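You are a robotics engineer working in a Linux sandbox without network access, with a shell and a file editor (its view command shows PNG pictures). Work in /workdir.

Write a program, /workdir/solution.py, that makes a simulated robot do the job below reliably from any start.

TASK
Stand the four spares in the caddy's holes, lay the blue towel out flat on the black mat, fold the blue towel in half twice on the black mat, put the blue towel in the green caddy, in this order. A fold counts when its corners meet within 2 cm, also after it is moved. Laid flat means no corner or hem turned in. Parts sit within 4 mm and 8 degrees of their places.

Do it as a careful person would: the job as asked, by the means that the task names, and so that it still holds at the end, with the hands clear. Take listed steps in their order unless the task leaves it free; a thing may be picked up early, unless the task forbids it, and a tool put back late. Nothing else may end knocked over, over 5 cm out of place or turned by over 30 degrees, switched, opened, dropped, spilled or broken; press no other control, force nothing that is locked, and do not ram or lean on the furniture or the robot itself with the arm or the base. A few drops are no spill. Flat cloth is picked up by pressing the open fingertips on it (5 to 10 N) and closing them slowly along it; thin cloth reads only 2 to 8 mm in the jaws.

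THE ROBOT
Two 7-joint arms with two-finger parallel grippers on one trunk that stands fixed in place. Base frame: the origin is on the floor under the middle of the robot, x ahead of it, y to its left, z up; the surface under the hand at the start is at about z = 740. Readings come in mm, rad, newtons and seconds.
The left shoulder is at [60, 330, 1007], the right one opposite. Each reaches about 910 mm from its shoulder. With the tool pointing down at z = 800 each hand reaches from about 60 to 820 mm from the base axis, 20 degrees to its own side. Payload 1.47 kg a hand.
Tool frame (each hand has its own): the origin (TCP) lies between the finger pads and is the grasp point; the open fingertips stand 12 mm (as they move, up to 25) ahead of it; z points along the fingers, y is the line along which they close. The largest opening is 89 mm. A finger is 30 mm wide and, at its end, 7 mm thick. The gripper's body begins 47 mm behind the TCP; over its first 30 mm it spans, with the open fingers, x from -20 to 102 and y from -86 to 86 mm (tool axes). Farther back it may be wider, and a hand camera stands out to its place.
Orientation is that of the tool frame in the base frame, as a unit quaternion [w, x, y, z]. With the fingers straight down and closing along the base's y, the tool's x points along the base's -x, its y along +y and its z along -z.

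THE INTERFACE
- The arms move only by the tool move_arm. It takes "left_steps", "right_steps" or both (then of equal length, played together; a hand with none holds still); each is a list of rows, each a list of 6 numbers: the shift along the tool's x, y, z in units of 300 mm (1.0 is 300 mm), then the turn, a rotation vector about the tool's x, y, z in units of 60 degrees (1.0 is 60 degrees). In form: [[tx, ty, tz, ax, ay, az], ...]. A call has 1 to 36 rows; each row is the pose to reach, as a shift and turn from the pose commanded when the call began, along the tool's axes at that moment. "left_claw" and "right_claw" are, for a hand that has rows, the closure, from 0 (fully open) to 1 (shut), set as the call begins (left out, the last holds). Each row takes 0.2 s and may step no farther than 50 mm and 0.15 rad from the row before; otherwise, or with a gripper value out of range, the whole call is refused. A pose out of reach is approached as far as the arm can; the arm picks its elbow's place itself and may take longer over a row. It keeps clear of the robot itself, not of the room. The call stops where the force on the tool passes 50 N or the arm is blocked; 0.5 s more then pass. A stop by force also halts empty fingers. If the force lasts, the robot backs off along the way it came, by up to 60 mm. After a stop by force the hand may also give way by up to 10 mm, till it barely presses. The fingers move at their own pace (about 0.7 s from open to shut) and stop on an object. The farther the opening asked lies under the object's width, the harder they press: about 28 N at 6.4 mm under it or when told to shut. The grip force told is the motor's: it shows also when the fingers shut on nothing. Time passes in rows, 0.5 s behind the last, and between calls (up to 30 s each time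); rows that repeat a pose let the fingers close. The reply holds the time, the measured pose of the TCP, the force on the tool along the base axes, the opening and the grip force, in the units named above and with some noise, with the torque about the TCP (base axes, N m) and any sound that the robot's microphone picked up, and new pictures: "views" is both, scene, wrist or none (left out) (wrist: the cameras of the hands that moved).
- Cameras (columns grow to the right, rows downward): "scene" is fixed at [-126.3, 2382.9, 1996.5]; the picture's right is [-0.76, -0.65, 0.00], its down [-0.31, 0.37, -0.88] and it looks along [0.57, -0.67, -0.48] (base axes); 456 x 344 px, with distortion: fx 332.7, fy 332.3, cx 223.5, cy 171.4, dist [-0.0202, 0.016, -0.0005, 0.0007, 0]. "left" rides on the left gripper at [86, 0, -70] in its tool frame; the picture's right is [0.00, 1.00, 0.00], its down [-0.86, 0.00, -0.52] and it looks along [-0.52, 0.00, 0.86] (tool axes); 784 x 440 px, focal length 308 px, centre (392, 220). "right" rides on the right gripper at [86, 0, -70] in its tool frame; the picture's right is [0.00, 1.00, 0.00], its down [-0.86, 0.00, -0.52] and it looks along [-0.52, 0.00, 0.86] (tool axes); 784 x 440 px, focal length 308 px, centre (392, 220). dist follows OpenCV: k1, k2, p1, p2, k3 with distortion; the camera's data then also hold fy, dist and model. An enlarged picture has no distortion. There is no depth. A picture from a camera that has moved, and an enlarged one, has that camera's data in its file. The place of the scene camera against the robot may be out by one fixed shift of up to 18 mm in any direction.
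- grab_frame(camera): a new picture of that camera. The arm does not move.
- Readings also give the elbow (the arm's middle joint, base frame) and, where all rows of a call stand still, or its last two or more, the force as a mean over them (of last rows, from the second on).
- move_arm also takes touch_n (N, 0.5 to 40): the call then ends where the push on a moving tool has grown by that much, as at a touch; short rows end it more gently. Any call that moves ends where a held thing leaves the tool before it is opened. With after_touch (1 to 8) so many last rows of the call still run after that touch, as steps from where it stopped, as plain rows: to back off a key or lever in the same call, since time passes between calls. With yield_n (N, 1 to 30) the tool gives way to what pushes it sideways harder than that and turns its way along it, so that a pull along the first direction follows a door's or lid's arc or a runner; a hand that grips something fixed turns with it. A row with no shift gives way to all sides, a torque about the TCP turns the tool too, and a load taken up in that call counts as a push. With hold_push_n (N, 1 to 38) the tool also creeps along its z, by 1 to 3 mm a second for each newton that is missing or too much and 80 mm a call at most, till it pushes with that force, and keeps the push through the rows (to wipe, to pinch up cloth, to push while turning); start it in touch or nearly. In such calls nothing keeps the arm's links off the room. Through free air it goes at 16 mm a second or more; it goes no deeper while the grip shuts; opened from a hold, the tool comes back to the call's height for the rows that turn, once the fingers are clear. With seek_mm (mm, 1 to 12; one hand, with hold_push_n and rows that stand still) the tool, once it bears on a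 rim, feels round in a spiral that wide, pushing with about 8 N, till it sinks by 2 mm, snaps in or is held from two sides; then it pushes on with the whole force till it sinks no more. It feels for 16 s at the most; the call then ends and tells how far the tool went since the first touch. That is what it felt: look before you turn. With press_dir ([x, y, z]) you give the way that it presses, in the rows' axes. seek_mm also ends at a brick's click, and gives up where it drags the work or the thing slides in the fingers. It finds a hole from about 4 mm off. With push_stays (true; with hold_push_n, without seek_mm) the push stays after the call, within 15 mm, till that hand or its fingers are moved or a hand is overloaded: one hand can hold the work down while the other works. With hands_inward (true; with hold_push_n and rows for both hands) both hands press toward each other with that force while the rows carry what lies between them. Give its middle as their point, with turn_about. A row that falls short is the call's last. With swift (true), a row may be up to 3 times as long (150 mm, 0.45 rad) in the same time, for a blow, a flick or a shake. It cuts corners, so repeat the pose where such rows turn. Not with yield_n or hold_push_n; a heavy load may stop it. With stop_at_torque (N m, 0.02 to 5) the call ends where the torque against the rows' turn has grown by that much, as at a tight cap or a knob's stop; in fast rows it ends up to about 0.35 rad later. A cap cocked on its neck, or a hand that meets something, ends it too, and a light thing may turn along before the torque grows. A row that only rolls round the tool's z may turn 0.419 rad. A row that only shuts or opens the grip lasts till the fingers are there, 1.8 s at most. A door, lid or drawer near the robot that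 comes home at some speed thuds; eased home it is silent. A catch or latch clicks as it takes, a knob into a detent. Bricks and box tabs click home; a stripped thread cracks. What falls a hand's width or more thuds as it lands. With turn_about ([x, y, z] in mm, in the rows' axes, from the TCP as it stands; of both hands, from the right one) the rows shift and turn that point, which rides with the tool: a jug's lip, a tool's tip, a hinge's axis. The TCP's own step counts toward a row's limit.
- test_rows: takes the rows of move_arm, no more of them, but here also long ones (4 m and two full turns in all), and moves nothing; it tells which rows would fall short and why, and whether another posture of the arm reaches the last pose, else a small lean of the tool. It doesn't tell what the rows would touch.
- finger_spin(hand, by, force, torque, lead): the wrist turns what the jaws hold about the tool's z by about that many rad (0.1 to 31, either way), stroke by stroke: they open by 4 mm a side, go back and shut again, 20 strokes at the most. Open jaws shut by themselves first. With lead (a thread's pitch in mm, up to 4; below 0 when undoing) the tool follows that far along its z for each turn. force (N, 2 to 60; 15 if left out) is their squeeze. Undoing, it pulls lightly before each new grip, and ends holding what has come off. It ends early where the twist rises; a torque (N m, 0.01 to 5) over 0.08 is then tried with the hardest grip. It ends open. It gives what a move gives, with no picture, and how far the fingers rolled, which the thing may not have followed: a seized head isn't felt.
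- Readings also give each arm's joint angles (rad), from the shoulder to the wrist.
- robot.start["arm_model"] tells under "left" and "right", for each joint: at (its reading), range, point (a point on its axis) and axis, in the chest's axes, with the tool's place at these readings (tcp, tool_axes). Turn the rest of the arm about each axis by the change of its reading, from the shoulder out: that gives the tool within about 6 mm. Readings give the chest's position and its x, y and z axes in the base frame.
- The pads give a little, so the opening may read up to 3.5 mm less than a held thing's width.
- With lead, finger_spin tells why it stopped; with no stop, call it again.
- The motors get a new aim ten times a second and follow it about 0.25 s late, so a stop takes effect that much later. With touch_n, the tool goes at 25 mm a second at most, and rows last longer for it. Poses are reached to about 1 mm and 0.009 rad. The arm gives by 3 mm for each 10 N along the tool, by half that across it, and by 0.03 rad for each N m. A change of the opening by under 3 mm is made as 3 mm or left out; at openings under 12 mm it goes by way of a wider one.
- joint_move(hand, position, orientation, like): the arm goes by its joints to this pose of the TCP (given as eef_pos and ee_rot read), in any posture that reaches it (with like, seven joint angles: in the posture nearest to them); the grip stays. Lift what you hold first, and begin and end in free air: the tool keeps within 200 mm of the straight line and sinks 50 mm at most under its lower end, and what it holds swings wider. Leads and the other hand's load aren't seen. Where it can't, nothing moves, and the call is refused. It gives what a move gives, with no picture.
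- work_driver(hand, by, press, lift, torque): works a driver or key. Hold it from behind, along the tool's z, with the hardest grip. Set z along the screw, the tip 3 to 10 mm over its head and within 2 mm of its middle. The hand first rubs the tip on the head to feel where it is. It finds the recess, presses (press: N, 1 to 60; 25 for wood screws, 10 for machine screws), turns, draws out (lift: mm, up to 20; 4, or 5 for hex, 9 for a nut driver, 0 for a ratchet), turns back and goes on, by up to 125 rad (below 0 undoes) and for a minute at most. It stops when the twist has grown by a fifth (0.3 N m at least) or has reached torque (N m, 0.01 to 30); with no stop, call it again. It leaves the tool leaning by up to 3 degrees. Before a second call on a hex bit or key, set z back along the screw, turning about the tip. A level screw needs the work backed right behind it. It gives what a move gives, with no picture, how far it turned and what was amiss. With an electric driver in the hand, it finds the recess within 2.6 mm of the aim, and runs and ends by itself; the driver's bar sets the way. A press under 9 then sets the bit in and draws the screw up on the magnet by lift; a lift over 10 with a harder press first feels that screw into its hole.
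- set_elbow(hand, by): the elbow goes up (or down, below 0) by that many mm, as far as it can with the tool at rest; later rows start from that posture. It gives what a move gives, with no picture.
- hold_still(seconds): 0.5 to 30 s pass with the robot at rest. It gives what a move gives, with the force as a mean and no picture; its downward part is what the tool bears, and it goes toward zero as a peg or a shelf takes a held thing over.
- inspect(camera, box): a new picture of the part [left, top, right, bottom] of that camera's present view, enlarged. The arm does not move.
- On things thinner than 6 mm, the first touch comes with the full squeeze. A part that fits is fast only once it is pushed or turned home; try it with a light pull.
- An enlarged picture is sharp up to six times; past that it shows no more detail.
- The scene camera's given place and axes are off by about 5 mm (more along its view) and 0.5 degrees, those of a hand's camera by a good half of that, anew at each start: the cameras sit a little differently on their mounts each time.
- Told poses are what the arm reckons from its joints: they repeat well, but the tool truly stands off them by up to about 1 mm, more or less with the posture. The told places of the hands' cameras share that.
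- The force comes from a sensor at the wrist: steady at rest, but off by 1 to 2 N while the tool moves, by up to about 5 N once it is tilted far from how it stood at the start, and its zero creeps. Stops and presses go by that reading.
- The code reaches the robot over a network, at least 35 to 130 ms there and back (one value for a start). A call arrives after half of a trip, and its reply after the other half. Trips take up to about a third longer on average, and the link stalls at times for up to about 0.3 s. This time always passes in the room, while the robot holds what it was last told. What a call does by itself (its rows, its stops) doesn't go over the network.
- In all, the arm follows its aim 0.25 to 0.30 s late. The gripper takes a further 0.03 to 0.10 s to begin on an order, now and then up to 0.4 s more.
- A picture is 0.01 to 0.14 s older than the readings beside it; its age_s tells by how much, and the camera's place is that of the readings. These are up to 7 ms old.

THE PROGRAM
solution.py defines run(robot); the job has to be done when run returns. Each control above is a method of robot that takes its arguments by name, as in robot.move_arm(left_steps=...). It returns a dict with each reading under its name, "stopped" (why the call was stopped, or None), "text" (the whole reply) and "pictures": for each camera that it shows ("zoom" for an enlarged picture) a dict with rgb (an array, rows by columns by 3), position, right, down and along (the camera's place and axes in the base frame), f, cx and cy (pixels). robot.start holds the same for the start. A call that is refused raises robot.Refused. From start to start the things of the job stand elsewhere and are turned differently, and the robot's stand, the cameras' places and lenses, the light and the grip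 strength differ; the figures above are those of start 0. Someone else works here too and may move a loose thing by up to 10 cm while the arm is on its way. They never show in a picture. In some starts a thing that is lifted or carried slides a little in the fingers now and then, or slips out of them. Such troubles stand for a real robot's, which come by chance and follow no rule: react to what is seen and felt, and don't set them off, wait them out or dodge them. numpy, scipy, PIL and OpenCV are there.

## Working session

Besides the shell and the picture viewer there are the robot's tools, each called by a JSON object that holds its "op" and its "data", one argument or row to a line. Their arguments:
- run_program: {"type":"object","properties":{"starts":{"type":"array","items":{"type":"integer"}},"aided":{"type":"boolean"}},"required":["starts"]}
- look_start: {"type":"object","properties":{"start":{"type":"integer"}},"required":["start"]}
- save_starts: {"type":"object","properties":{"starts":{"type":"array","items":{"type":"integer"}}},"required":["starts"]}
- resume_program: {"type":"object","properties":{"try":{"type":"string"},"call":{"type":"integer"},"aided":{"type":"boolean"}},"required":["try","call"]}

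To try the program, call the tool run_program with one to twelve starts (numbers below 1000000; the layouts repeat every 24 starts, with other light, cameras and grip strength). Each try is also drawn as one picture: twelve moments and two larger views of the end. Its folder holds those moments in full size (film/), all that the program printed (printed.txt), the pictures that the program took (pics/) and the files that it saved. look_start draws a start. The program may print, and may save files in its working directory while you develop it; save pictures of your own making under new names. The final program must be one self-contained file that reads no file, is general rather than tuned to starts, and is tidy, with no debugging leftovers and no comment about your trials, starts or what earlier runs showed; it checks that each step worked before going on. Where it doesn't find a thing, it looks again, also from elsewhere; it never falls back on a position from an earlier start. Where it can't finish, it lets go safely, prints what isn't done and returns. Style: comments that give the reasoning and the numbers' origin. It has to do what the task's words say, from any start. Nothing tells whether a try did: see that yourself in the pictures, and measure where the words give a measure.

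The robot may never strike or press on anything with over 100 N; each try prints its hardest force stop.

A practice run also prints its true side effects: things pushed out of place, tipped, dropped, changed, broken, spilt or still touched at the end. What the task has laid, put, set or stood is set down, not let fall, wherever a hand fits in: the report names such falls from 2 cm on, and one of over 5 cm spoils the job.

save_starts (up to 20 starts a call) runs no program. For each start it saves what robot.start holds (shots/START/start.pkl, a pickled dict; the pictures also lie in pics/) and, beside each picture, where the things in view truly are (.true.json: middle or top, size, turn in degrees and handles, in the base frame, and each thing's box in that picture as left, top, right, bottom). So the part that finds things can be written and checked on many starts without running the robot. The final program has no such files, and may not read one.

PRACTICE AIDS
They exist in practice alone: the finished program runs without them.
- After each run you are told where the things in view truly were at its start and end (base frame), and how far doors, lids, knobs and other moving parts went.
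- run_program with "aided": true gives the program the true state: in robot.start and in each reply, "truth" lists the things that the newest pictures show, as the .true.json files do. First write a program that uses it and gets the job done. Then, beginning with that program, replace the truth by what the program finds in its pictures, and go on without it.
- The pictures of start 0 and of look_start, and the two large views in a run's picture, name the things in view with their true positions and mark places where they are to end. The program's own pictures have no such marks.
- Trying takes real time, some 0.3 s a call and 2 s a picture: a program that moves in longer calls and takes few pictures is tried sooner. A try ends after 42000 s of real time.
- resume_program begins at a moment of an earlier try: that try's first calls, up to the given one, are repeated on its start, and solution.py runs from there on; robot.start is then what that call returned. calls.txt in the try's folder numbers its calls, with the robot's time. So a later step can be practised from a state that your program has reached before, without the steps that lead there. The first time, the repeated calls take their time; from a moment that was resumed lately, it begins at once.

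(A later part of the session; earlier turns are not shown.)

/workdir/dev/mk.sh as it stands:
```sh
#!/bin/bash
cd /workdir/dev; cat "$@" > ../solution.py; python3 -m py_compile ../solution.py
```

View /tmp/a.png

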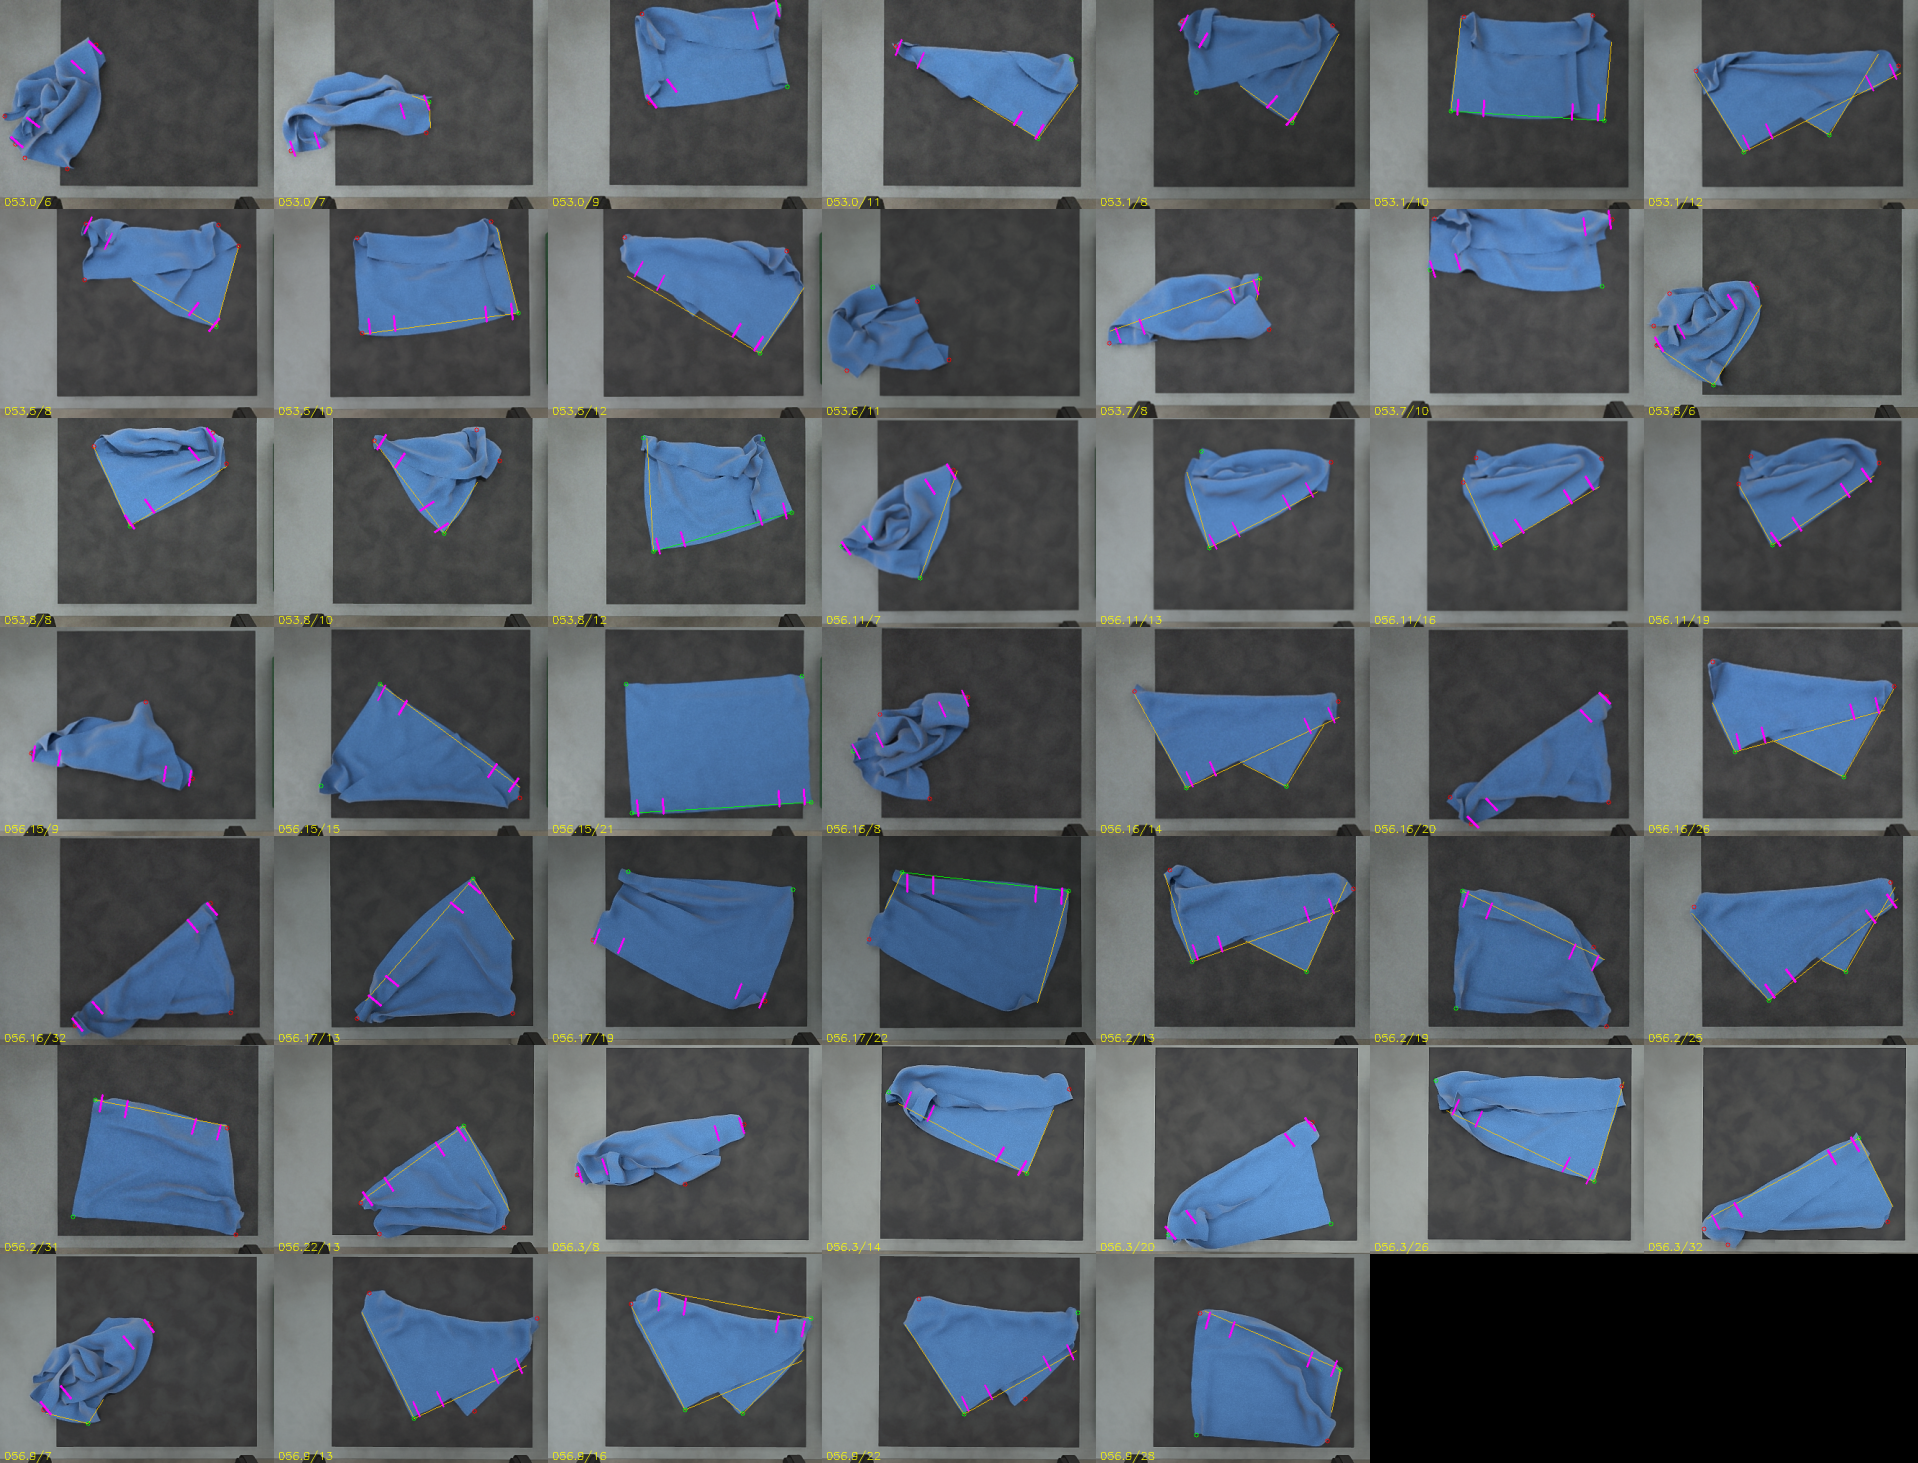

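```bash
cd /workdir/src; wc -l *.py; cat mk.sh res.sh; cat a_base.py
```

```text
   20 _entry.py
  422 a_base.py
  172 b_find.py
  252 c_spares.py
  106 d_1see.py
  239 d_2spread.py
   64 dbg.py
   19 t1.py
    6 t2.py
   10 t3.py
    5 t4.py
   19 t5.py
 1334 total
#!/bin/bash
# usage: mk.sh entry.py  (dev build)
cd /workdir/src; cat a_base.py b_find.py c_spares.py $(ls d_*.py 2>/dev/null) dbg.py $1 > ../solution.py; python3 -m py_compile ../solution.py; python3 -m pyflakes ../solution.py 2>/dev/null
#!/bin/bash
# res.sh entry.py RUN:CALL ... : dev build for resuming (carries the calibrations over)
cd /workdir/src; python3 - "$@" <<'P'
import sys,re
S={}
for a in sys.argv[2:]:
    r,c=a.split(':')[:2]
    setup=eval(re.search(r'SETUP (.*)',open(f'../runs/{r}/notes.txt').read()).group(1))
    t=[l.split() for l in open(f'../runs/{r}/calls.txt')]; t=[float(l[1]) for l in t if l and l[0]==c][0]
    S[t]=(a,setup)
open('_entry.py','w').write('SETUPS = %r\n'%S+open(sys.argv[1]).read())
P
./mk.sh _entry.py
"""Stand four spares in a caddy, then spread a towel, fold it twice and lay it in the caddy.

Lengths are in mm and angles in degrees, in the base frame. All places come from the hand cameras;
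the scene camera is too far off to be of use. Only the things' sizes and colours are given here.
"""
from collections import namedtuple
from itertools import combinations

import cv2
import numpy as np
from scipy.ndimage import gaussian_filter1d, map_coordinates, maximum_filter1d
from scipy.optimize import least_squares
from scipy.spatial.transform import Rotation

UP = np.array([0., 0., 1.])
HANDS = ('left', 'right')
OTHER = {'left': 'right', 'right': 'left'}
SIDE = {'left': 1, 'right': -1}
SHOULDER = {hand: np.array([60., 330. * SIDE[hand]]) for hand in HANDS}
WIDE = 88.8                              # the full opening, as it reads
CAMERA = np.array([86., 0., -70.])       # a hand camera in its tool's frame
FINGERTIP = (((15, 47.5, 10.1), (15, 50.5, 10.1)),      # an open finger's outline, in the tool's frame:
             ((15, 52.4, 8), (15, 52.4, -3)),           # its front edge, its back, the end of its pad
             ((-8, 45.4, 11.5), (10, 45.4, 11.5)))
LOOK_DOWN = 31                           # with this lean of the tool its camera looks straight down
ELBOW_LIMIT = -378                       # the wall is at y = -545, and the elbow's housing is bulky

MAT = 743.                               # the told table height and 3 mm of mat
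CADDY_FLOOR, BLOCK_TOP, CADDY_RIM = MAT + 1, MAT + 29, MAT + 31

# Hue from, hue to, least saturation, after white balance. Glare pales the pot's lid and the
# carton's top, so their limits are low; wood (0.5) differs from the phial (0.75) in saturation.
COLOURS = {'blue': (195, 235, 0.22), 'towel': (195, 235, 0.3), 'green': (100, 165, 0.25), 'yellow': (41, 66, 0.42),
           'orange': (12, 37, 0.66), 'wood': (20, 42, 0.36)}


class Setback(Exception):
    """A step has not worked out."""


# ---------------------------------------------------------------------------------- geometry

def unit(vector):
    return np.asarray(vector, float) / np.linalg.norm(vector)


def distance(a, b):
    return float(np.linalg.norm(np.subtract(a, b)))


def wrap(angle, period=360):
    """The equal angle nearest to zero."""
    return (angle + period / 2) % period - period / 2


def toward(heading):
    """The level unit vector with this heading."""
    return np.array([np.cos(np.radians(heading)), np.sin(np.radians(heading)), 0.])


def heading_of(vector):
    return float(np.degrees(np.arctan2(vector[1], vector[0])))


def angle_from(first, second):
    """The turn about the vertical from one vector to another; also for rows of vectors."""
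    return np.degrees(np.arctan2(np.cross(first, second)[..., 2], (first * second).sum(-1)))


def at_height(point, z):
    return np.array([point[0], point[1], z], float)


def turn(axis, angle):
    return Rotation.from_rotvec(np.radians(angle) * np.asarray(axis, float)).as_matrix()


def turn_between(first, second):
    """The rotation vector (rad) from one orientation to another, in the first one's axes."""
    return Rotation.from_matrix(first.T @ second).as_rotvec()


def tool(heading=0., lean=0., roll=0.):
    """The orientation with the fingers leaning from straight down toward the heading.

    At roll 0 the camera is on the upper, far side and the jaws close across the heading.
    """
    return turn(UP, heading) @ turn([0, -1, 0], lean) @ np.diag([1., -1., -1.]) @ turn(UP, roll)


def bearing(hand, point):
    """The heading from a hand's shoulder to a point. Leaning this way is easiest on the wrist."""
    return heading_of(np.asarray(point[:2]) - SHOULDER[hand])


def outstretched(hand, point, lean, roll=0.):
    return np.array(point, float), tool(bearing(hand, point), lean, roll)


def looking(eye, axes=tool(0, LOOK_DOWN)):
    """The tool's pose that puts its camera at the eye."""
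    return np.asarray(eye, float) - axes @ CAMERA, axes


def finger_length(opening):
    """How far the fingertips stand ahead of the TCP: 12 mm when open, 24 when shut.

    The fingers swing on links of 55 mm whose pivots lie 8.9 mm off the middle.
    """
    return np.sqrt(55 ** 2 - (opening / 2 - 8.9) ** 2) - 30.04


def meeting_point(lines):
    """The point nearest to all (origin, direction) lines, and its greatest distance from them."""
    across = [np.eye(3) - np.outer(way, way) for _, way in lines]
    point = np.linalg.solve(sum(across), sum(a @ origin for a, (origin, _) in zip(across, lines)))
    return point, max(np.linalg.norm(np.cross(point - origin, way)) for origin, way in lines)


def circle(radius, count=32, phase=0.):
    angles = np.radians(phase + np.arange(count) * 360 / count)
    return radius * np.c_[np.cos(angles), np.sin(angles)]


# ---------------------------------------------------------------------------------- pictures

def sample(image, pixels):
    """Interpolated values of a one-channel image; a pixel's middle lies at +0.5."""
    return map_coordinates(image, [pixels[..., 1] - .5, pixels[..., 0] - .5], order=1, mode='nearest')


def patches(mask, least=1):
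    """The outer contours of a mask's patches, largest first, in pixel coordinates."""
    contours = cv2.findContours(mask.astype(np.uint8), cv2.RETR_EXTERNAL, cv2.CHAIN_APPROX_NONE)[0]
    contours = sorted(contours, key=cv2.contourArea, reverse=True)
    return [c[:, 0] + .5 for c in contours if cv2.contourArea(c) >= least]


def opened(mask, size=3):
    return cv2.morphologyEx(mask.astype(np.uint8), cv2.MORPH_OPEN, np.ones((size, size)))


def area_of(polygon):
    return cv2.contourArea(np.float32(polygon[:, :2]))


class Box(namedtuple('Box', 'centre heading length width')):
    """A level rectangle; its length lies along the heading."""

    @classmethod
    def around(cls, points, near=0.):
        """The smallest one that holds the points, with the heading nearest to `near`."""
        centre, sides, angle = cv2.minAreaRect(np.float32(np.asarray(points)[:, :2]))
        heading = near + wrap(angle - near, 90)
        if round((heading - angle) / 90) % 2:
            sides = sides[::-1]
        return cls(at_height(centre, MAT), heading, *sides)

    def point(self, ahead=0., left=0., z=MAT):
        return at_height(self.centre + ahead * toward(self.heading) + left * toward(self.heading + 90), z)

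    def local(self, points):
        """Ahead and to the left of the middle."""
        return (np.asarray(points)[..., :2] - self.centre[:2]) @ turn(UP, self.heading)[:2, :2]

    def holds(self, points, margin=0.):
        return (np.abs(self.local(points)) <= np.array([self.length, self.width]) / 2 + margin).all(-1)


class View:
    """A hand camera's picture, corrected for the camera's seat and its colour cast."""

    def __init__(self, picture, shift=np.zeros(3), gains=1.):
        self.axes = np.array([picture[key] for key in ('right', 'down', 'along')], float).T
        self.eye = np.array(picture['position'], float) + self.axes @ shift
        self.focal = picture['f']
        self.middle = np.array([picture['cx'], picture['cy']], float)
        self.rgb = np.float32(picture['rgb'] * gains)
        smooth = cv2.GaussianBlur(self.rgb, (0, 0), 0.7)
        self.grey = smooth.mean(2)
        self.hue, self.saturation, self.value = cv2.split(cv2.cvtColor(smooth, cv2.COLOR_RGB2HSV))

    def pixels(self, points):
        local = (np.asarray(points, float) - self.eye) @ self.axes
        return self.middle + self.focal * local[..., :2] / np.maximum(local[..., 2:], 1)

    def rays(self, pixels):
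        flat = (np.asarray(pixels, float) - self.middle) / self.focal
        rays = np.concatenate([flat, np.ones_like(flat[..., :1])], -1) @ self.axes.T
        return rays / np.linalg.norm(rays, axis=-1, keepdims=True)

    def on_level(self, pixels, z):
        rays = self.rays(pixels)
        return self.eye + rays * (z - self.eye[2]) / np.minimum(rays[..., 2:], -0.01)

    def mask(self, colour):
        first, last, least = COLOURS[colour]
        return (self.hue > first) & (self.hue < last) & (self.saturation > least) & (self.value > 25)

    def inside(self, pixels, margin=2):
        return ((pixels > margin) & (pixels < np.array(self.grey.shape[::-1]) - margin)).all(-1)


# ---------------------------------------------------------------------------------- the robot

class Arm:
    """One arm's kinematics, to foresee where its elbow will go."""

    def __init__(self, model, chest):
        self.zero = np.array(model['at'])
        self.limits = np.array(model['range']).T
        self.pivots = np.array(model['point']) + chest
        self.hinges = np.array([unit(axis) for axis in model['axis']])
        self.tcp = np.array(model['tcp']) + chest
        self.tool_axes = Rotation.from_matrix(np.array(model['tool_axes']).T).as_matrix()

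    def forward(self, joints):
        """The tool's pose, and each joint's pivot and axis."""
        turns = Rotation.from_rotvec(self.hinges * (joints - self.zero)[:, None]).as_matrix()
        axes, shift, pivots, hinges = np.eye(3), np.zeros(3), [], []
        for pivot, hinge, joint in zip(self.pivots, self.hinges, turns):
            pivots.append(axes @ pivot + shift)
            hinges.append(axes @ hinge)
            axes, shift = axes @ joint, shift + axes @ (pivot - joint @ pivot)
        return axes @ self.tcp + shift, axes @ self.tool_axes, np.array(pivots), np.array(hinges)

    def reach(self, joints, pose, elbow_y=None, locked=()):
        """The joints that give the pose with the least change, as rows do, and the elbow's y.

        With elbow_y the one joint to spare is used to bring the elbow there.
        """
        for _ in range(40):
            point, axes, pivots, hinges = self.forward(joints)
            error = np.r_[pose[0] - point, 200 * axes @ turn_between(axes, pose[1])]    # 200 mm a radian
            slopes = np.vstack([np.cross(hinges, point - pivots).T, 200 * hinges.T])
            slopes[:, list(locked)] = 0
            if elbow_y is not None:
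                error = np.r_[error, 0.2 * (elbow_y - pivots[3, 1])]
                slopes = np.vstack([slopes, 0.2 * np.cross(hinges, pivots[3] - pivots)[:, 1] * (np.arange(7) < 3)])
            if np.linalg.norm(error) < 0.3:
                break
            change = slopes.T @ np.linalg.solve(slopes @ slopes.T + 100 * np.eye(len(error)), error)
            joints = np.clip(joints + change * 0.3 / max(np.abs(change).max(), 0.3), *self.limits)
        return joints, pivots[3, 1]

    def neutral(self, pose):
        """The joints that give the pose with the elbow on top and the forearm least twisted."""
        joints = np.array([0., 0., 0., 2., 0., 0.5, 0.])
        for locked in ((2, 4), (2,)):
            joints = self.reach(joints, pose, locked=locked)[0]
        return joints

    def outmost_elbow(self, joints, path):
        outmost = np.inf
        for pose in path:
            joints, elbow_y = self.reach(joints, pose)
            outmost = min(outmost, elbow_y)
        return outmost


class Rig:
    """The robot, moved by poses in the base frame."""

    def __init__(self, robot):
        self.robot = robot
        self.reply = robot.start
        dbg_start(robot)  #DBG
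        self.arms = {hand: Arm(robot.start['arm_model'][hand], np.array(robot.start['chest position'])) for hand in HANDS}
        self.shift = {hand: np.zeros(3) for hand in HANDS}
        self.gains = {hand: np.ones(3) for hand in HANDS}
        self.stopped = None

    def position(self, hand):
        return np.array(self.reply[hand + '_eef_pos'], float)

    def axes(self, hand):
        w, x, y, z = self.reply[hand + '_ee_rot']
        return Rotation.from_quat([x, y, z, w]).as_matrix()

    def pose(self, hand):
        return self.position(hand), self.axes(hand)

    def joints(self, hand):
        return np.array(self.reply[hand + '_joint angles'])

    def reaches(self, hand, pose):
        """Whether the arm gets there with its elbow still bent; at 0.7 rad it is nearly straight."""
        arm = self.arms[hand]
        joints = arm.neutral(pose)
        return distance(arm.forward(joints)[0], pose[0]) < 2 and joints[3] > 0.7

    def opening(self, hand):
        return self.reply[hand + '_opening']

    def call(self, control, **arguments):
        try:
            self.reply = getattr(self.robot, control)(**arguments)
        except self.robot.Refused as refusal:
            raise Setback(f'{control} was refused: {refusal}')
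        self.stopped = self.reply['stopped']
        dbg_call(self, control)  #DBG

    def view(self, hand):
        reply = self.robot.grab_frame(camera=hand)
        dbg_truth(reply, 1)  #DBG
        return View(reply['pictures'][hand], self.shift[hand], self.gains[hand])

    def play(self, paths, jaws=None, **options):
        """Plays one pose a row, 36 rows a call, until a call is stopped."""
        for first in range(0, len(next(iter(paths.values()))), 36):
            arguments = dict(options)
            for hand, path in paths.items():
                origin, axes = self.pose(hand)
                arguments[hand + '_steps'] = [
                    np.r_[axes.T @ (point - origin) / 300, np.degrees(turn_between(axes, goal)) / 60].tolist()
                    for point, goal in path[first:first + 36]]
                opening = jaws.get(hand) if isinstance(jaws, dict) else jaws
                if opening is not None:
                    arguments[hand + '_claw'] = float(np.clip(1 - opening / WIDE, 0, 1))
            self.call('move_arm', **arguments)
            if self.stopped:
                break

    def move(self, routes, jaws=None, step=35., rest=0, **options):
        """Moves hands through (point, axes) poses together, `step` mm a row; None keeps a value.

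        Without a touch guard or a push, a stop or a pose that is not reached is a setback.
        """
        routes = {hand: route if isinstance(route, list) else [route] for hand, route in routes.items()}
        paths = {hand: [self.pose(hand)] for hand in routes}
        for leg in range(max(map(len, routes.values()))):
            legs = {}
            for hand, route in routes.items():
                origin, axes = paths[hand][-1]
                point, goal = route[min(leg, len(route) - 1)]
                legs[hand] = (origin, axes, np.zeros(3) if point is None else point - origin,
                              np.zeros(3) if goal is None else turn_between(axes, goal))
            rows = int(max(max(np.linalg.norm(shift) / step, np.linalg.norm(spin) / 0.13)
                           for _, _, shift, spin in legs.values())) + 1
            for hand, (origin, axes, shift, spin) in legs.items():
                paths[hand] += [(origin + shift * part, axes @ Rotation.from_rotvec(spin * part).as_matrix())
                                for part in np.arange(1, rows + 1) / rows]
        if 'right' in paths:
            self.keep_elbow_in(paths['right'])
        self.play({hand: path[1:] + path[-1:] * rest for hand, path in paths.items()}, jaws, **options)
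        if not options:
            if self.stopped:
                raise Setback(f'a move was stopped ({self.stopped})')
            for hand, path in paths.items():
                if distance(self.position(hand), path[-1][0]) > 25:
                    raise Setback(f'the {hand} hand did not reach {path[-1][0].round()}')

    def keep_elbow_in(self, path):
        """Swings the right elbow inward first if the path would take it to the wall."""
        arm, joints = self.arms['right'], self.joints('right')
        pose = arm.forward(joints)[:2]
        now = self.reply['right_elbow'][1]
        if arm.outmost_elbow(joints, path) > min(ELBOW_LIMIT, now - 3):
            return
        postures = [joints]
        for inward in range(30, 211, 30):       # in small steps, as the tool strays between postures
            postures.append(arm.reach(postures[-1], pose, now + inward)[0])
            if arm.outmost_elbow(postures[-1], path) > ELBOW_LIMIT + 15:
                note('swing', inward, now, self.position('right'), path[-1][0])  #DBG
                for posture in postures[1:]:
                    self.posture('right', path[0], posture)
                return
        raise Setback('the right elbow would meet the wall')

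    def grip(self, hands, opening, **options):
        """Opens or shuts the jaws in place; such a row lasts till the fingers are there."""
        hands = [hands] if isinstance(hands, str) else hands
        self.play({hand: [self.pose(hand)] for hand in hands}, opening, **options)

    def rise(self, hands, by, jaws=None):
        hands = [hands] if isinstance(hands, str) else hands
        self.move({hand: (self.position(hand) + by * UP, None) for hand in hands}, jaws)

    def posture(self, hand, pose, like=None):
        """Goes to a pose by the joints.

        Rows let the elbow drift, and may turn the forearm over where the wrist gets straight.
        Not for poses with the wrist bent up: to those joint_move swings the elbow far out.
        """
        like = self.arms[hand].neutral(pose) if like is None else like
        x, y, z, w = Rotation.from_matrix(pose[1]).as_quat().tolist()
        try:
            self.call('joint_move', hand=hand, position=pose[0].tolist(), orientation=[w, x, y, z], like=like.tolist())
        except Setback:
            note('REFUSED', hand, pose[0], like)  #DBG
            if distance(pose[0], self.position(hand)) < 3:
                raise
            self.move({hand: pose})
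        if np.abs(like - self.joints(hand)).max() > 0.12: note('POSTURE', hand, pose[0], like.round(2).tolist(), self.joints(hand).round(2).tolist(), self.reply[hand + '_elbow'])  #DBG
        if self.stopped:
            raise Setback(f'the {hand} arm was stopped ({self.stopped})')

    def calibrate(self, hand, views):
        """Finds how a camera sits from where it sees the tips of the open fingers.

        The fingers are dark and ride with the camera, so they stay dark in the brightest of
        several pictures. What is left, a turn of about 0.3 degrees, is 0.5 mm at working range.
        """
        image = np.log(np.max([view.grey for view in views], 0) + 20)
        lean = np.radians(LOOK_DOWN)
        to_camera = np.array([[0, 1, 0], [-np.cos(lean), 0, -np.sin(lean)], [-np.sin(lean), 0, np.cos(lean)]])
        shifts = np.stack(np.meshgrid(*[np.arange(-32, 32, 0.5)] * 2), -1).reshape(-1, 1, 2)
        lines = []
        for side in (1, -1):
            score = 0
            for ends in FINGERTIP:
                local = (np.linspace(*ends, 8) * [1, side, 1] - CAMERA) @ to_camera.T
                pixels = views[0].middle + views[0].focal * local[:, :2] / local[:, 2:]
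                outward = side * unit(pixels[-1] - pixels[0])[::-1] * [1.5, -1.5]
                score = score + (sample(image, pixels + shifts + outward)
                                 - sample(image, pixels + shifts - outward)).mean(1).clip(0) ** 0.5
            tip = to_camera @ (np.mean(FINGERTIP[0], 0) * [1, side, 1] - CAMERA)
            seen = tip[:2] / tip[2] + shifts[score.argmax(), 0] / views[0].focal
            lines.append((tip, unit([*seen, 1])))
        shift, miss = meeting_point(lines)
        if miss < 1.5 and np.abs(shift).max() < 14:
            self.shift[hand] = shift
```

```bash
cd /workdir/src; cat d_1see.py d_2spread.py
```

```text
# ---------------------------------------------------------------------------------- seeing the towel

LENGTH, WIDTH = 350., 250.
DIAGONAL = np.hypot(LENGTH, WIDTH)
CLOTH = MAT + 2.5                        # the top of one layer on the mat


class Corner(namedtuple('Corner', 'index tip point angle')):
    """A bend of an outline: its index and tip there, and the point where its two sides would meet."""

    @property
    def gap(self):
        return distance(self.tip, self.point)

    @property
    def square(self):
        """Turned in by as little as 20 mm, a corner falls 12 mm short of its point."""
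        return abs(self.angle - 90) < 22 and self.gap < 8


# start, end: on the hem. inward: the way from it on to its cloth. whole: it has a square corner at both ends.
Hem = namedtuple('Hem', 'start end inward whole merit')


class Shape:
    """The towel as it lies: its outline, counter-clockwise and a point a millimetre, and its corners."""

    def __init__(self, view, contour):
        points = view.on_level(np.vstack([contour[::2], contour[:1]]), CLOTH)
        if cv2.contourArea(np.float32(points[:, :2]), True) < 0:
            points = points[::-1]
        along = np.r_[0, np.cumsum(np.linalg.norm(np.diff(points, axis=0), axis=1))]
        self.view = view
        self.outline = np.array([np.interp(np.arange(along[-1]), along, column) for column in points.T]).T
        self.area = area_of(self.outline) / (LENGTH * WIDTH)
        self.middle = self.outline.mean(0)
        # A corner is where the outline turns outward by more than 45 degrees within 50 mm each way.
        ahead, behind = np.roll(self.outline, -50, 0) - self.outline, self.outline - np.roll(self.outline, 50, 0)
        bend = gaussian_filter1d(angle_from(behind, ahead), 8, mode='wrap')
        peaks = np.nonzero((bend > 45) & (bend == maximum_filter1d(bend, 81, mode='wrap')))[0]
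        self.corners = [self.corner_at(index) for index in peaks]

    def along(self, index, steps):
        return self.outline[(index + np.asarray(steps)) % len(self.outline)]

    def depth(self, point):
        """How far inside the outline a point is."""
        return cv2.pointPolygonTest(np.float32(self.outline[::4, :2]), (float(point[0]), float(point[1])), True)

    def corner_at(self, index):
        sides = []
        for way in (1, -1):
            points = self.along(index, way * np.arange(25, 70))
            direction = np.linalg.svd(points - points.mean(0), full_matrices=False)[2][0]
            sides.append((points.mean(0), direction * np.sign(direction @ (points[-1] - points[0]))))
        angle = angle_from(sides[0][1], sides[1][1]) % 360
        point = meeting_point(sides)[0] if 30 < angle < 150 else self.outline[index]
        steps = np.arange(-25, 26)
        index += steps[np.linalg.norm(self.along(index, steps) - point, axis=1).argmin()]
        return Corner(index, self.along(index, 0), point, angle)

    def hem_from(self, corner, way):
        """Follows the hem from a corner, forward (1) or back (-1) along the outline, while it runs straight."""
        points = self.along(corner.index, way * np.arange(400))
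        steps = np.arange(40, 365)
        bend = way * angle_from(points[steps] - points[np.maximum(steps - 80, 8)], points[steps + 20] - points[steps])
        last = np.argmax(np.r_[np.abs(bend[:-1]) > 30, True])
        end = points[steps[last] + 10]
        others = [other for other in self.corners if other.square and distance(other.tip, end) < 25]
        end, clarity = others[0].tip if others else end, 0.02
        if bend[last] < 0 and steps[last] < 200:
            end, clarity = self.hem_within(points[8], points[steps[last]], way)
        inward = way * np.cross(UP, unit(end - corner.tip))
        return Hem(corner.tip, end, inward, bool(others), min(distance(corner.tip, end), 300) + 3000 * clarity)

    def hem_within(self, start, notch, way):
        """Where two hems cross, the upper one goes on over the cloth as a thin dark line.

        Returns its end and by what part it is darker; grain alone gives up to 0.004.
        """
        light = np.log(self.view.rgb[..., 1:].mean(2) + 10)
        dark = (cv2.GaussianBlur(light, (0, 0), 2.5) - cv2.GaussianBlur(light, (0, 0), 0.9)).clip(-0.02, 0.02)
        lines = []
        for angle in range(-12, 13):
            direction = toward(heading_of(notch - start) + angle)
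            for aside in range(-4, 5, 2):
                points = notch + aside * np.cross(UP, direction) + np.arange(25, 105)[:, None] * direction
                lines.append((sample(dark, self.view.pixels(points)).mean(), angle))
        clarity, angle = max(lines)
        if clarity < 0.005:
            return notch, 0.
        direction = toward(heading_of(notch - start) + angle)
        ends = notch + np.arange(0, LENGTH - distance(start, notch), 4)[:, None] * direction
        beside = [self.depth(end + 10 * way * np.cross(UP, direction)) > 0 for end in ends]
        return ends[max(np.argmin(beside + [False]) - 1, 0)], clarity


def find_towel(view, area):
    """The shape of the largest blue patch within the area, or None."""
    mask = opened(view.mask('towel'), 2)
    mask[rows, columns] = area.holds(view.on_level(np.c_[columns, rows] + .5, CLOTH))
    found = patches(mask, (60 * view.focal / (view.eye[2] - CLOTH)) ** 2)
    return Shape(view, found[0]) if found else None


# ---------------------------------------------------------------------------------- handling cloth

EMPTY = 0.9                              # shut jaws read up to 0.4 mm; with one layer in them, 1.5 or more
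PINCH = 44                               # jaws this wide raise a ridge; narrower ones slide over the cloth


def touching(point, axes, opening, z=MAT):
    """The pose in which the fingertips' lowest edge is at this height over the point."""
    edge = [-15 * np.sign(axes[2, 0]) * (abs(axes[2, 0]) > 0.05), 0, finger_length(opening)]
    return at_height(point, z) - axes @ edge, axes


def raised(pose, by):
    return pose[0] + by * UP, pose[1]


def reach_down(rig, hand, spot, heading):
    """The steepest orientation that reaches the spot with the jaws closing nearly across a heading.

    Both fingertips have to touch, so the tool can lean only along that heading. None if out of reach.
    """
    easy = bearing(hand, spot)
    for most, lean in ((130, 0), (70, 10), (55, 20), (35, 20), (20, 28)):
        axes = tool(easy + np.clip(wrap(heading - easy), -most, most), lean)
        if rig.reaches(hand, raised(touching(spot, axes, PINCH), 10)):
            return axes


def check_cloth(rig, hands):
    for hand in hands:
        if rig.opening(hand) < EMPTY:
            raise Setback(f'the {hand} hand has no cloth in it')


def pinch(rig, spots):
    """Presses the open fingertips on the cloth at {hand: (point, axes)} and closes them along it."""
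    poses = {hand: touching(*spot, PINCH) for hand, spot in spots.items()}
    rig.move({hand: [raised(pose, 110), raised(pose, 30)] for hand, pose in poses.items()}, PINCH)
    rig.move({hand: raised(pose, 5) for hand, pose in poses.items()}, step=5, touch_n=5)
    for hand in spots: keep(rig.view(hand), 'pinch')  #DBG
    for opening in (PINCH, 0):
        rig.play({hand: [rig.pose(hand)] * 2 for hand in spots}, opening, hold_push_n=9)
    rig.rise(list(spots), 40)
    note('pinch', [rig.opening(hand) for hand in spots])  #DBG
    check_cloth(rig, spots)


def shake(rig, hands, times=2):
    """Jerks the cloth up and down by 100 mm, which shakes out folds that friction would keep."""
    rig.play({hand: [raised(rig.pose(hand), by) for by in (-100, -100, 0, 0) * times + (0, 0)] for hand in hands},
             swift=True)
    check_cloth(rig, hands)


def abreast(y, span, *stages):
    """Routes for two hands side by side through (x, height over the mat, lean) stages."""
    return {hand: [(np.array([x, y + SIDE[hand] * span / 2, MAT + height]), tool(0, lean)) for x, height, lean in stages]
            for hand in HANDS}


def stretch(rig, most):
    """Draws the hands apart till the cloth pulls with 3 N; returns the span that leaves it just slack."""
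    more = (most - distance(*map(rig.position, HANDS))) / 2
    rig.move({hand: (rig.position(hand) + [0, SIDE[hand] * more, 0], None) for hand in HANDS}, step=5, touch_n=3)
    check_cloth(rig, HANDS)
    note('span', distance(*map(rig.position, HANDS)), [rig.opening(hand) for hand in HANDS], rig.reply['left_ft_force'], rig.reply['right_ft_force'])  #DBG
    return distance(*map(rig.position, HANDS)) - 10


def release(rig, hands, opening=36):
    rig.grip(hands, opening)
    rig.rise(hands, 70)


def smooth_out(rig):
    """Undoes a pinch: the fingers open while they press on the cloth, and slide outward off it."""
    rig.move({hand: (rig.position(hand) - 12 * UP, None) for hand in HANDS}, step=4, touch_n=3)
    rig.play({hand: [rig.pose(hand)] * 2 for hand in HANDS}, hold_push_n=4)
    rig.play({hand: [(rig.position(hand) + [0, SIDE[hand] * out, 0], rig.axes(hand)) for out in (10, 20, 22)] for hand in HANDS},
             PINCH, hold_push_n=4)
    for hand in HANDS: keep(rig.view(hand), 'opened')  #DBG
    note('opened', [(rig.position(h), rig.reply[h + '_ft_force']) for h in HANDS]); towel('opened')  #DBG
    if DBG.get('slide'): rig.move({hand: (rig.position(hand) + [0, SIDE[hand] * DBG['slide'], 0], None) for hand in HANDS}, step=8, hold_push_n=3)  #DBG
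    rig.rise(HANDS, 70)


def stand_by(rig, hand):
    rig.posture(hand, outstretched(hand, (440, 310 * SIDE[hand], 1100), 25))


def look_at_towel(rig, mat):
    """The towel's outline, from where the open fingers hide nothing on the table."""
    area = mat._replace(centre=mat.point(0, 90), length=mat.length + 160, width=mat.width + 270)
    stand_by(rig, 'left')
    for offset in ELSEWHERE:
        rig.posture('right', looking(np.array([570, -60, MAT + 430]) + offset))
        rig.grip('right', WIDE)
        view = rig.view('right')
        outline = towel_outline(view, area)
        if outline is not None:
            keep(view, 'towel', [c.point for c in corners_of(outline)], [outline[::5]]); towel()  #DBG
            return outline
    raise Setback('the towel is not to be seen')


# ---------------------------------------------------------------------------------- spreading

def depth_in(outline, spot):
    return cv2.pointPolygonTest(np.float32(outline[::4, :2]), (float(spot[0]), float(spot[1])), True)


def within_reach(spot):
    """Both fingertips are on the table, and the hand is clear of the caddy and of the rack at the left."""
    return spot[0] > 502 and -262 < spot[1] < 240


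def trail(rig, mat, outline, held):
    """Takes a heap up by its rim, far from where it was last held, and lays it down in a row."""
    hand = 'left' if outline[:, 1].mean() > mat.centre[1] else 'right'
    spots = np.stack(np.meshgrid(np.arange(500., 800, 6), np.arange(-300., 300, 6)), -1).reshape(-1, 2)
    spots = [spot for spot in spots if within_reach(spot) and depth_in(outline, spot) > 20]
    away = np.mean(held, 0)[:2] if held else np.array([900., 300 * SIDE[hand]]) + DBG.get('jitter', 0)
    stand_by(rig, OTHER[hand])
    for spot in sorted(spots, key=lambda spot: -distance(spot, away)):
        axes = reach_down(rig, hand, spot, bearing(hand, spot))
        if axes is not None:
            break
    else:
        raise Setback('the towel is out of reach')
    pinch(rig, {hand: (spot, axes)})
    rig.move({hand: [outstretched(hand, at_height(spot, MAT + 360), 30),
                     outstretched(hand, (630, -170 * SIDE[hand], MAT + 360), 40)]})
    shake(rig, [hand])
    rig.move({hand: [outstretched(hand, (630, 70 * SIDE[hand], MAT + 80), 10),
                     outstretched(hand, (630, 130 * SIDE[hand], MAT + 45), 0)]})
    held = rig.position(hand)
    release(rig, [hand])
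    return [held]


def grips_at(rig, spots):
    """{hand: (spot, axes)} with the jaws closing along the line between two spots, if both hands get there."""
    left, right = sorted(spots, key=lambda spot: -spot[1])
    # The hands are 130 mm wide, and one cannot work behind the other.
    if distance(left, right) > 150 and left[1] - right[1] > 0.5 * distance(left, right):
        grips = {hand: (spot, reach_down(rig, hand, spot, heading_of(left - right) - 90))
                 for hand, spot in zip(HANDS, (left, right))}
        if all(within_reach(spot) and axes is not None for spot, axes in grips.values()):
            return grips


def hem_spots(shape, hem):
    """Where to pinch both ends of a hem.

    37 mm along it the outer finger is well on the cloth. 13 mm inside, a finger is just on it with
    its whole width; held any farther in, the hem flops over.
    """
    way = unit(hem.end - hem.start)
    spots = hem.start + 37 * way, hem.end - 37 * way
    # A hem that bows leaves the straight line by up to 10 mm.
    return [spot + (13 - (shape.depth(spot) if abs(shape.depth(spot)) < 10 else 0)) * hem.inward for spot in spots]


def tip_spots(shape, first, second):
    """Where to pinch two tips of any shape."""
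    way = unit(second.tip - first.tip)
    asides = np.array(sorted(range(-24, 25, 2), key=abs))[:, None] * np.cross(UP, way)
    return [max(spot + asides, key=lambda spot: min(shape.depth(spot), 13))
            for spot in (first.tip + 30 * way, second.tip - 30 * way)]


def best_grips(rig, shape, held):
    """Where the two hands should take the towel next, or None.

    What hung lowest at the last lay is a true corner and lies open; where it was held it may be
    bunched. Held by a hem that starts at such a corner, all the rest of the towel hangs free.
    """
    def freshness(corner):
        return min(150, *(distance(corner.tip[:2], point[:2]) for point in held))

    hems = [shape.hem_from(corner, way) for corner in shape.corners if corner.square and freshness(corner) > 90
            for way in (1, -1)]
    # Held by a short hem, the towel would only come to lie lengthwise, with its long hems out of reach.
    hems = [hem for hem in hems if not (hem.whole and distance(hem.start, hem.end) < WIDTH + 12)]
    DBG['hems'] = hems  #DBG
    choices = [hem_spots(shape, hem) for hem in sorted(hems, key=lambda hem: -hem.merit)]
    pairs = sorted(combinations(shape.corners, 2),
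                   key=lambda pair: -distance(pair[0].tip, pair[1].tip) - sum(map(freshness, pair)) / 2)
    choices += [tip_spots(shape, *pair) for pair in pairs]
    return next(filter(None, (grips_at(rig, spots) for spots in choices)), None)


def lay_out(rig, mat, outline, grips):
    """Lifts the towel by two spots, pulls it taut between them and lays it on the mat."""
    pinch(rig, grips)
    left, right = (grips[hand][0] for hand in HANDS)
    span = distance(left, right) - 40
    rig.move(abreast(-20, span, (590, 370, 10)))
    span = stretch(rig, DIAGONAL)
    rig.move(abreast(-20, span - 15, (590, 370, 10)))
    shake(rig, HANDS)
    span = stretch(rig, DIAGONAL)
    scene('hung')  #DBG
    y = mat.centre[1] + max(0, span / 2 - 145)
    near = mat.point(-mat.length / 2)[0]
    # The cloth is to trail on the side that it leaves the jaws by, else it is bent double there.
    if np.cross(outline.mean(0) - right, left - right)[2] > 0:
        note('lay back')  #DBG
        rig.move(abreast(y, span, (near + 305, 310, 35), (near + 305, 280, 35)), rest=2)
        rig.move(abreast(y, span, (near + 105, 65, 5), (near + 40, 34, 0)), step=25)
    else:
        # Drawn on over the table's edge, 25 mm before the mat. The longer the line between the
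        # hands, the shorter is what hangs from it.
        note('draw on')  #DBG
        end = near + min(LENGTH * WIDTH / (span + 80), 260) + 15
        rig.move(abreast(y, span, (near - 85, 370, 0), (near - 85, 90, 0)), rest=2)
        rig.move(abreast(y, span, (end - 90, 60, 8), (end, 36, np.interp(end, [700, 790], [5, 22]))), step=25)
    check_cloth(rig, HANDS)
    held = [rig.position(hand) for hand in HANDS]
    smooth_out(rig)
    return held


def spread(rig, mat):
    held = None
    for _ in range(DBG.get('rounds', 6)):
        outline = look_at_towel(rig, mat)
        note('area', area_of(outline) / (LENGTH * WIDTH) * 100, TRUTH.get('blue towel', {}).get('lies_open', 0) * 100, 'real', time.time() - DBG['t0'])  #DBG
        if area_of(outline) > 0.96 * LENGTH * WIDTH: return  #DBG
        try:
            grips = held and best_pair(rig, outline, held)
            held = lay_out(rig, mat, outline, grips) if grips else trail(rig, mat, outline, held)
        except Setback as setback:
            print(f'Trying again: {setback}.')
            note('SETBACK', setback)  #DBG
            release(rig, HANDS)
    look_at_towel(rig, mat)
```

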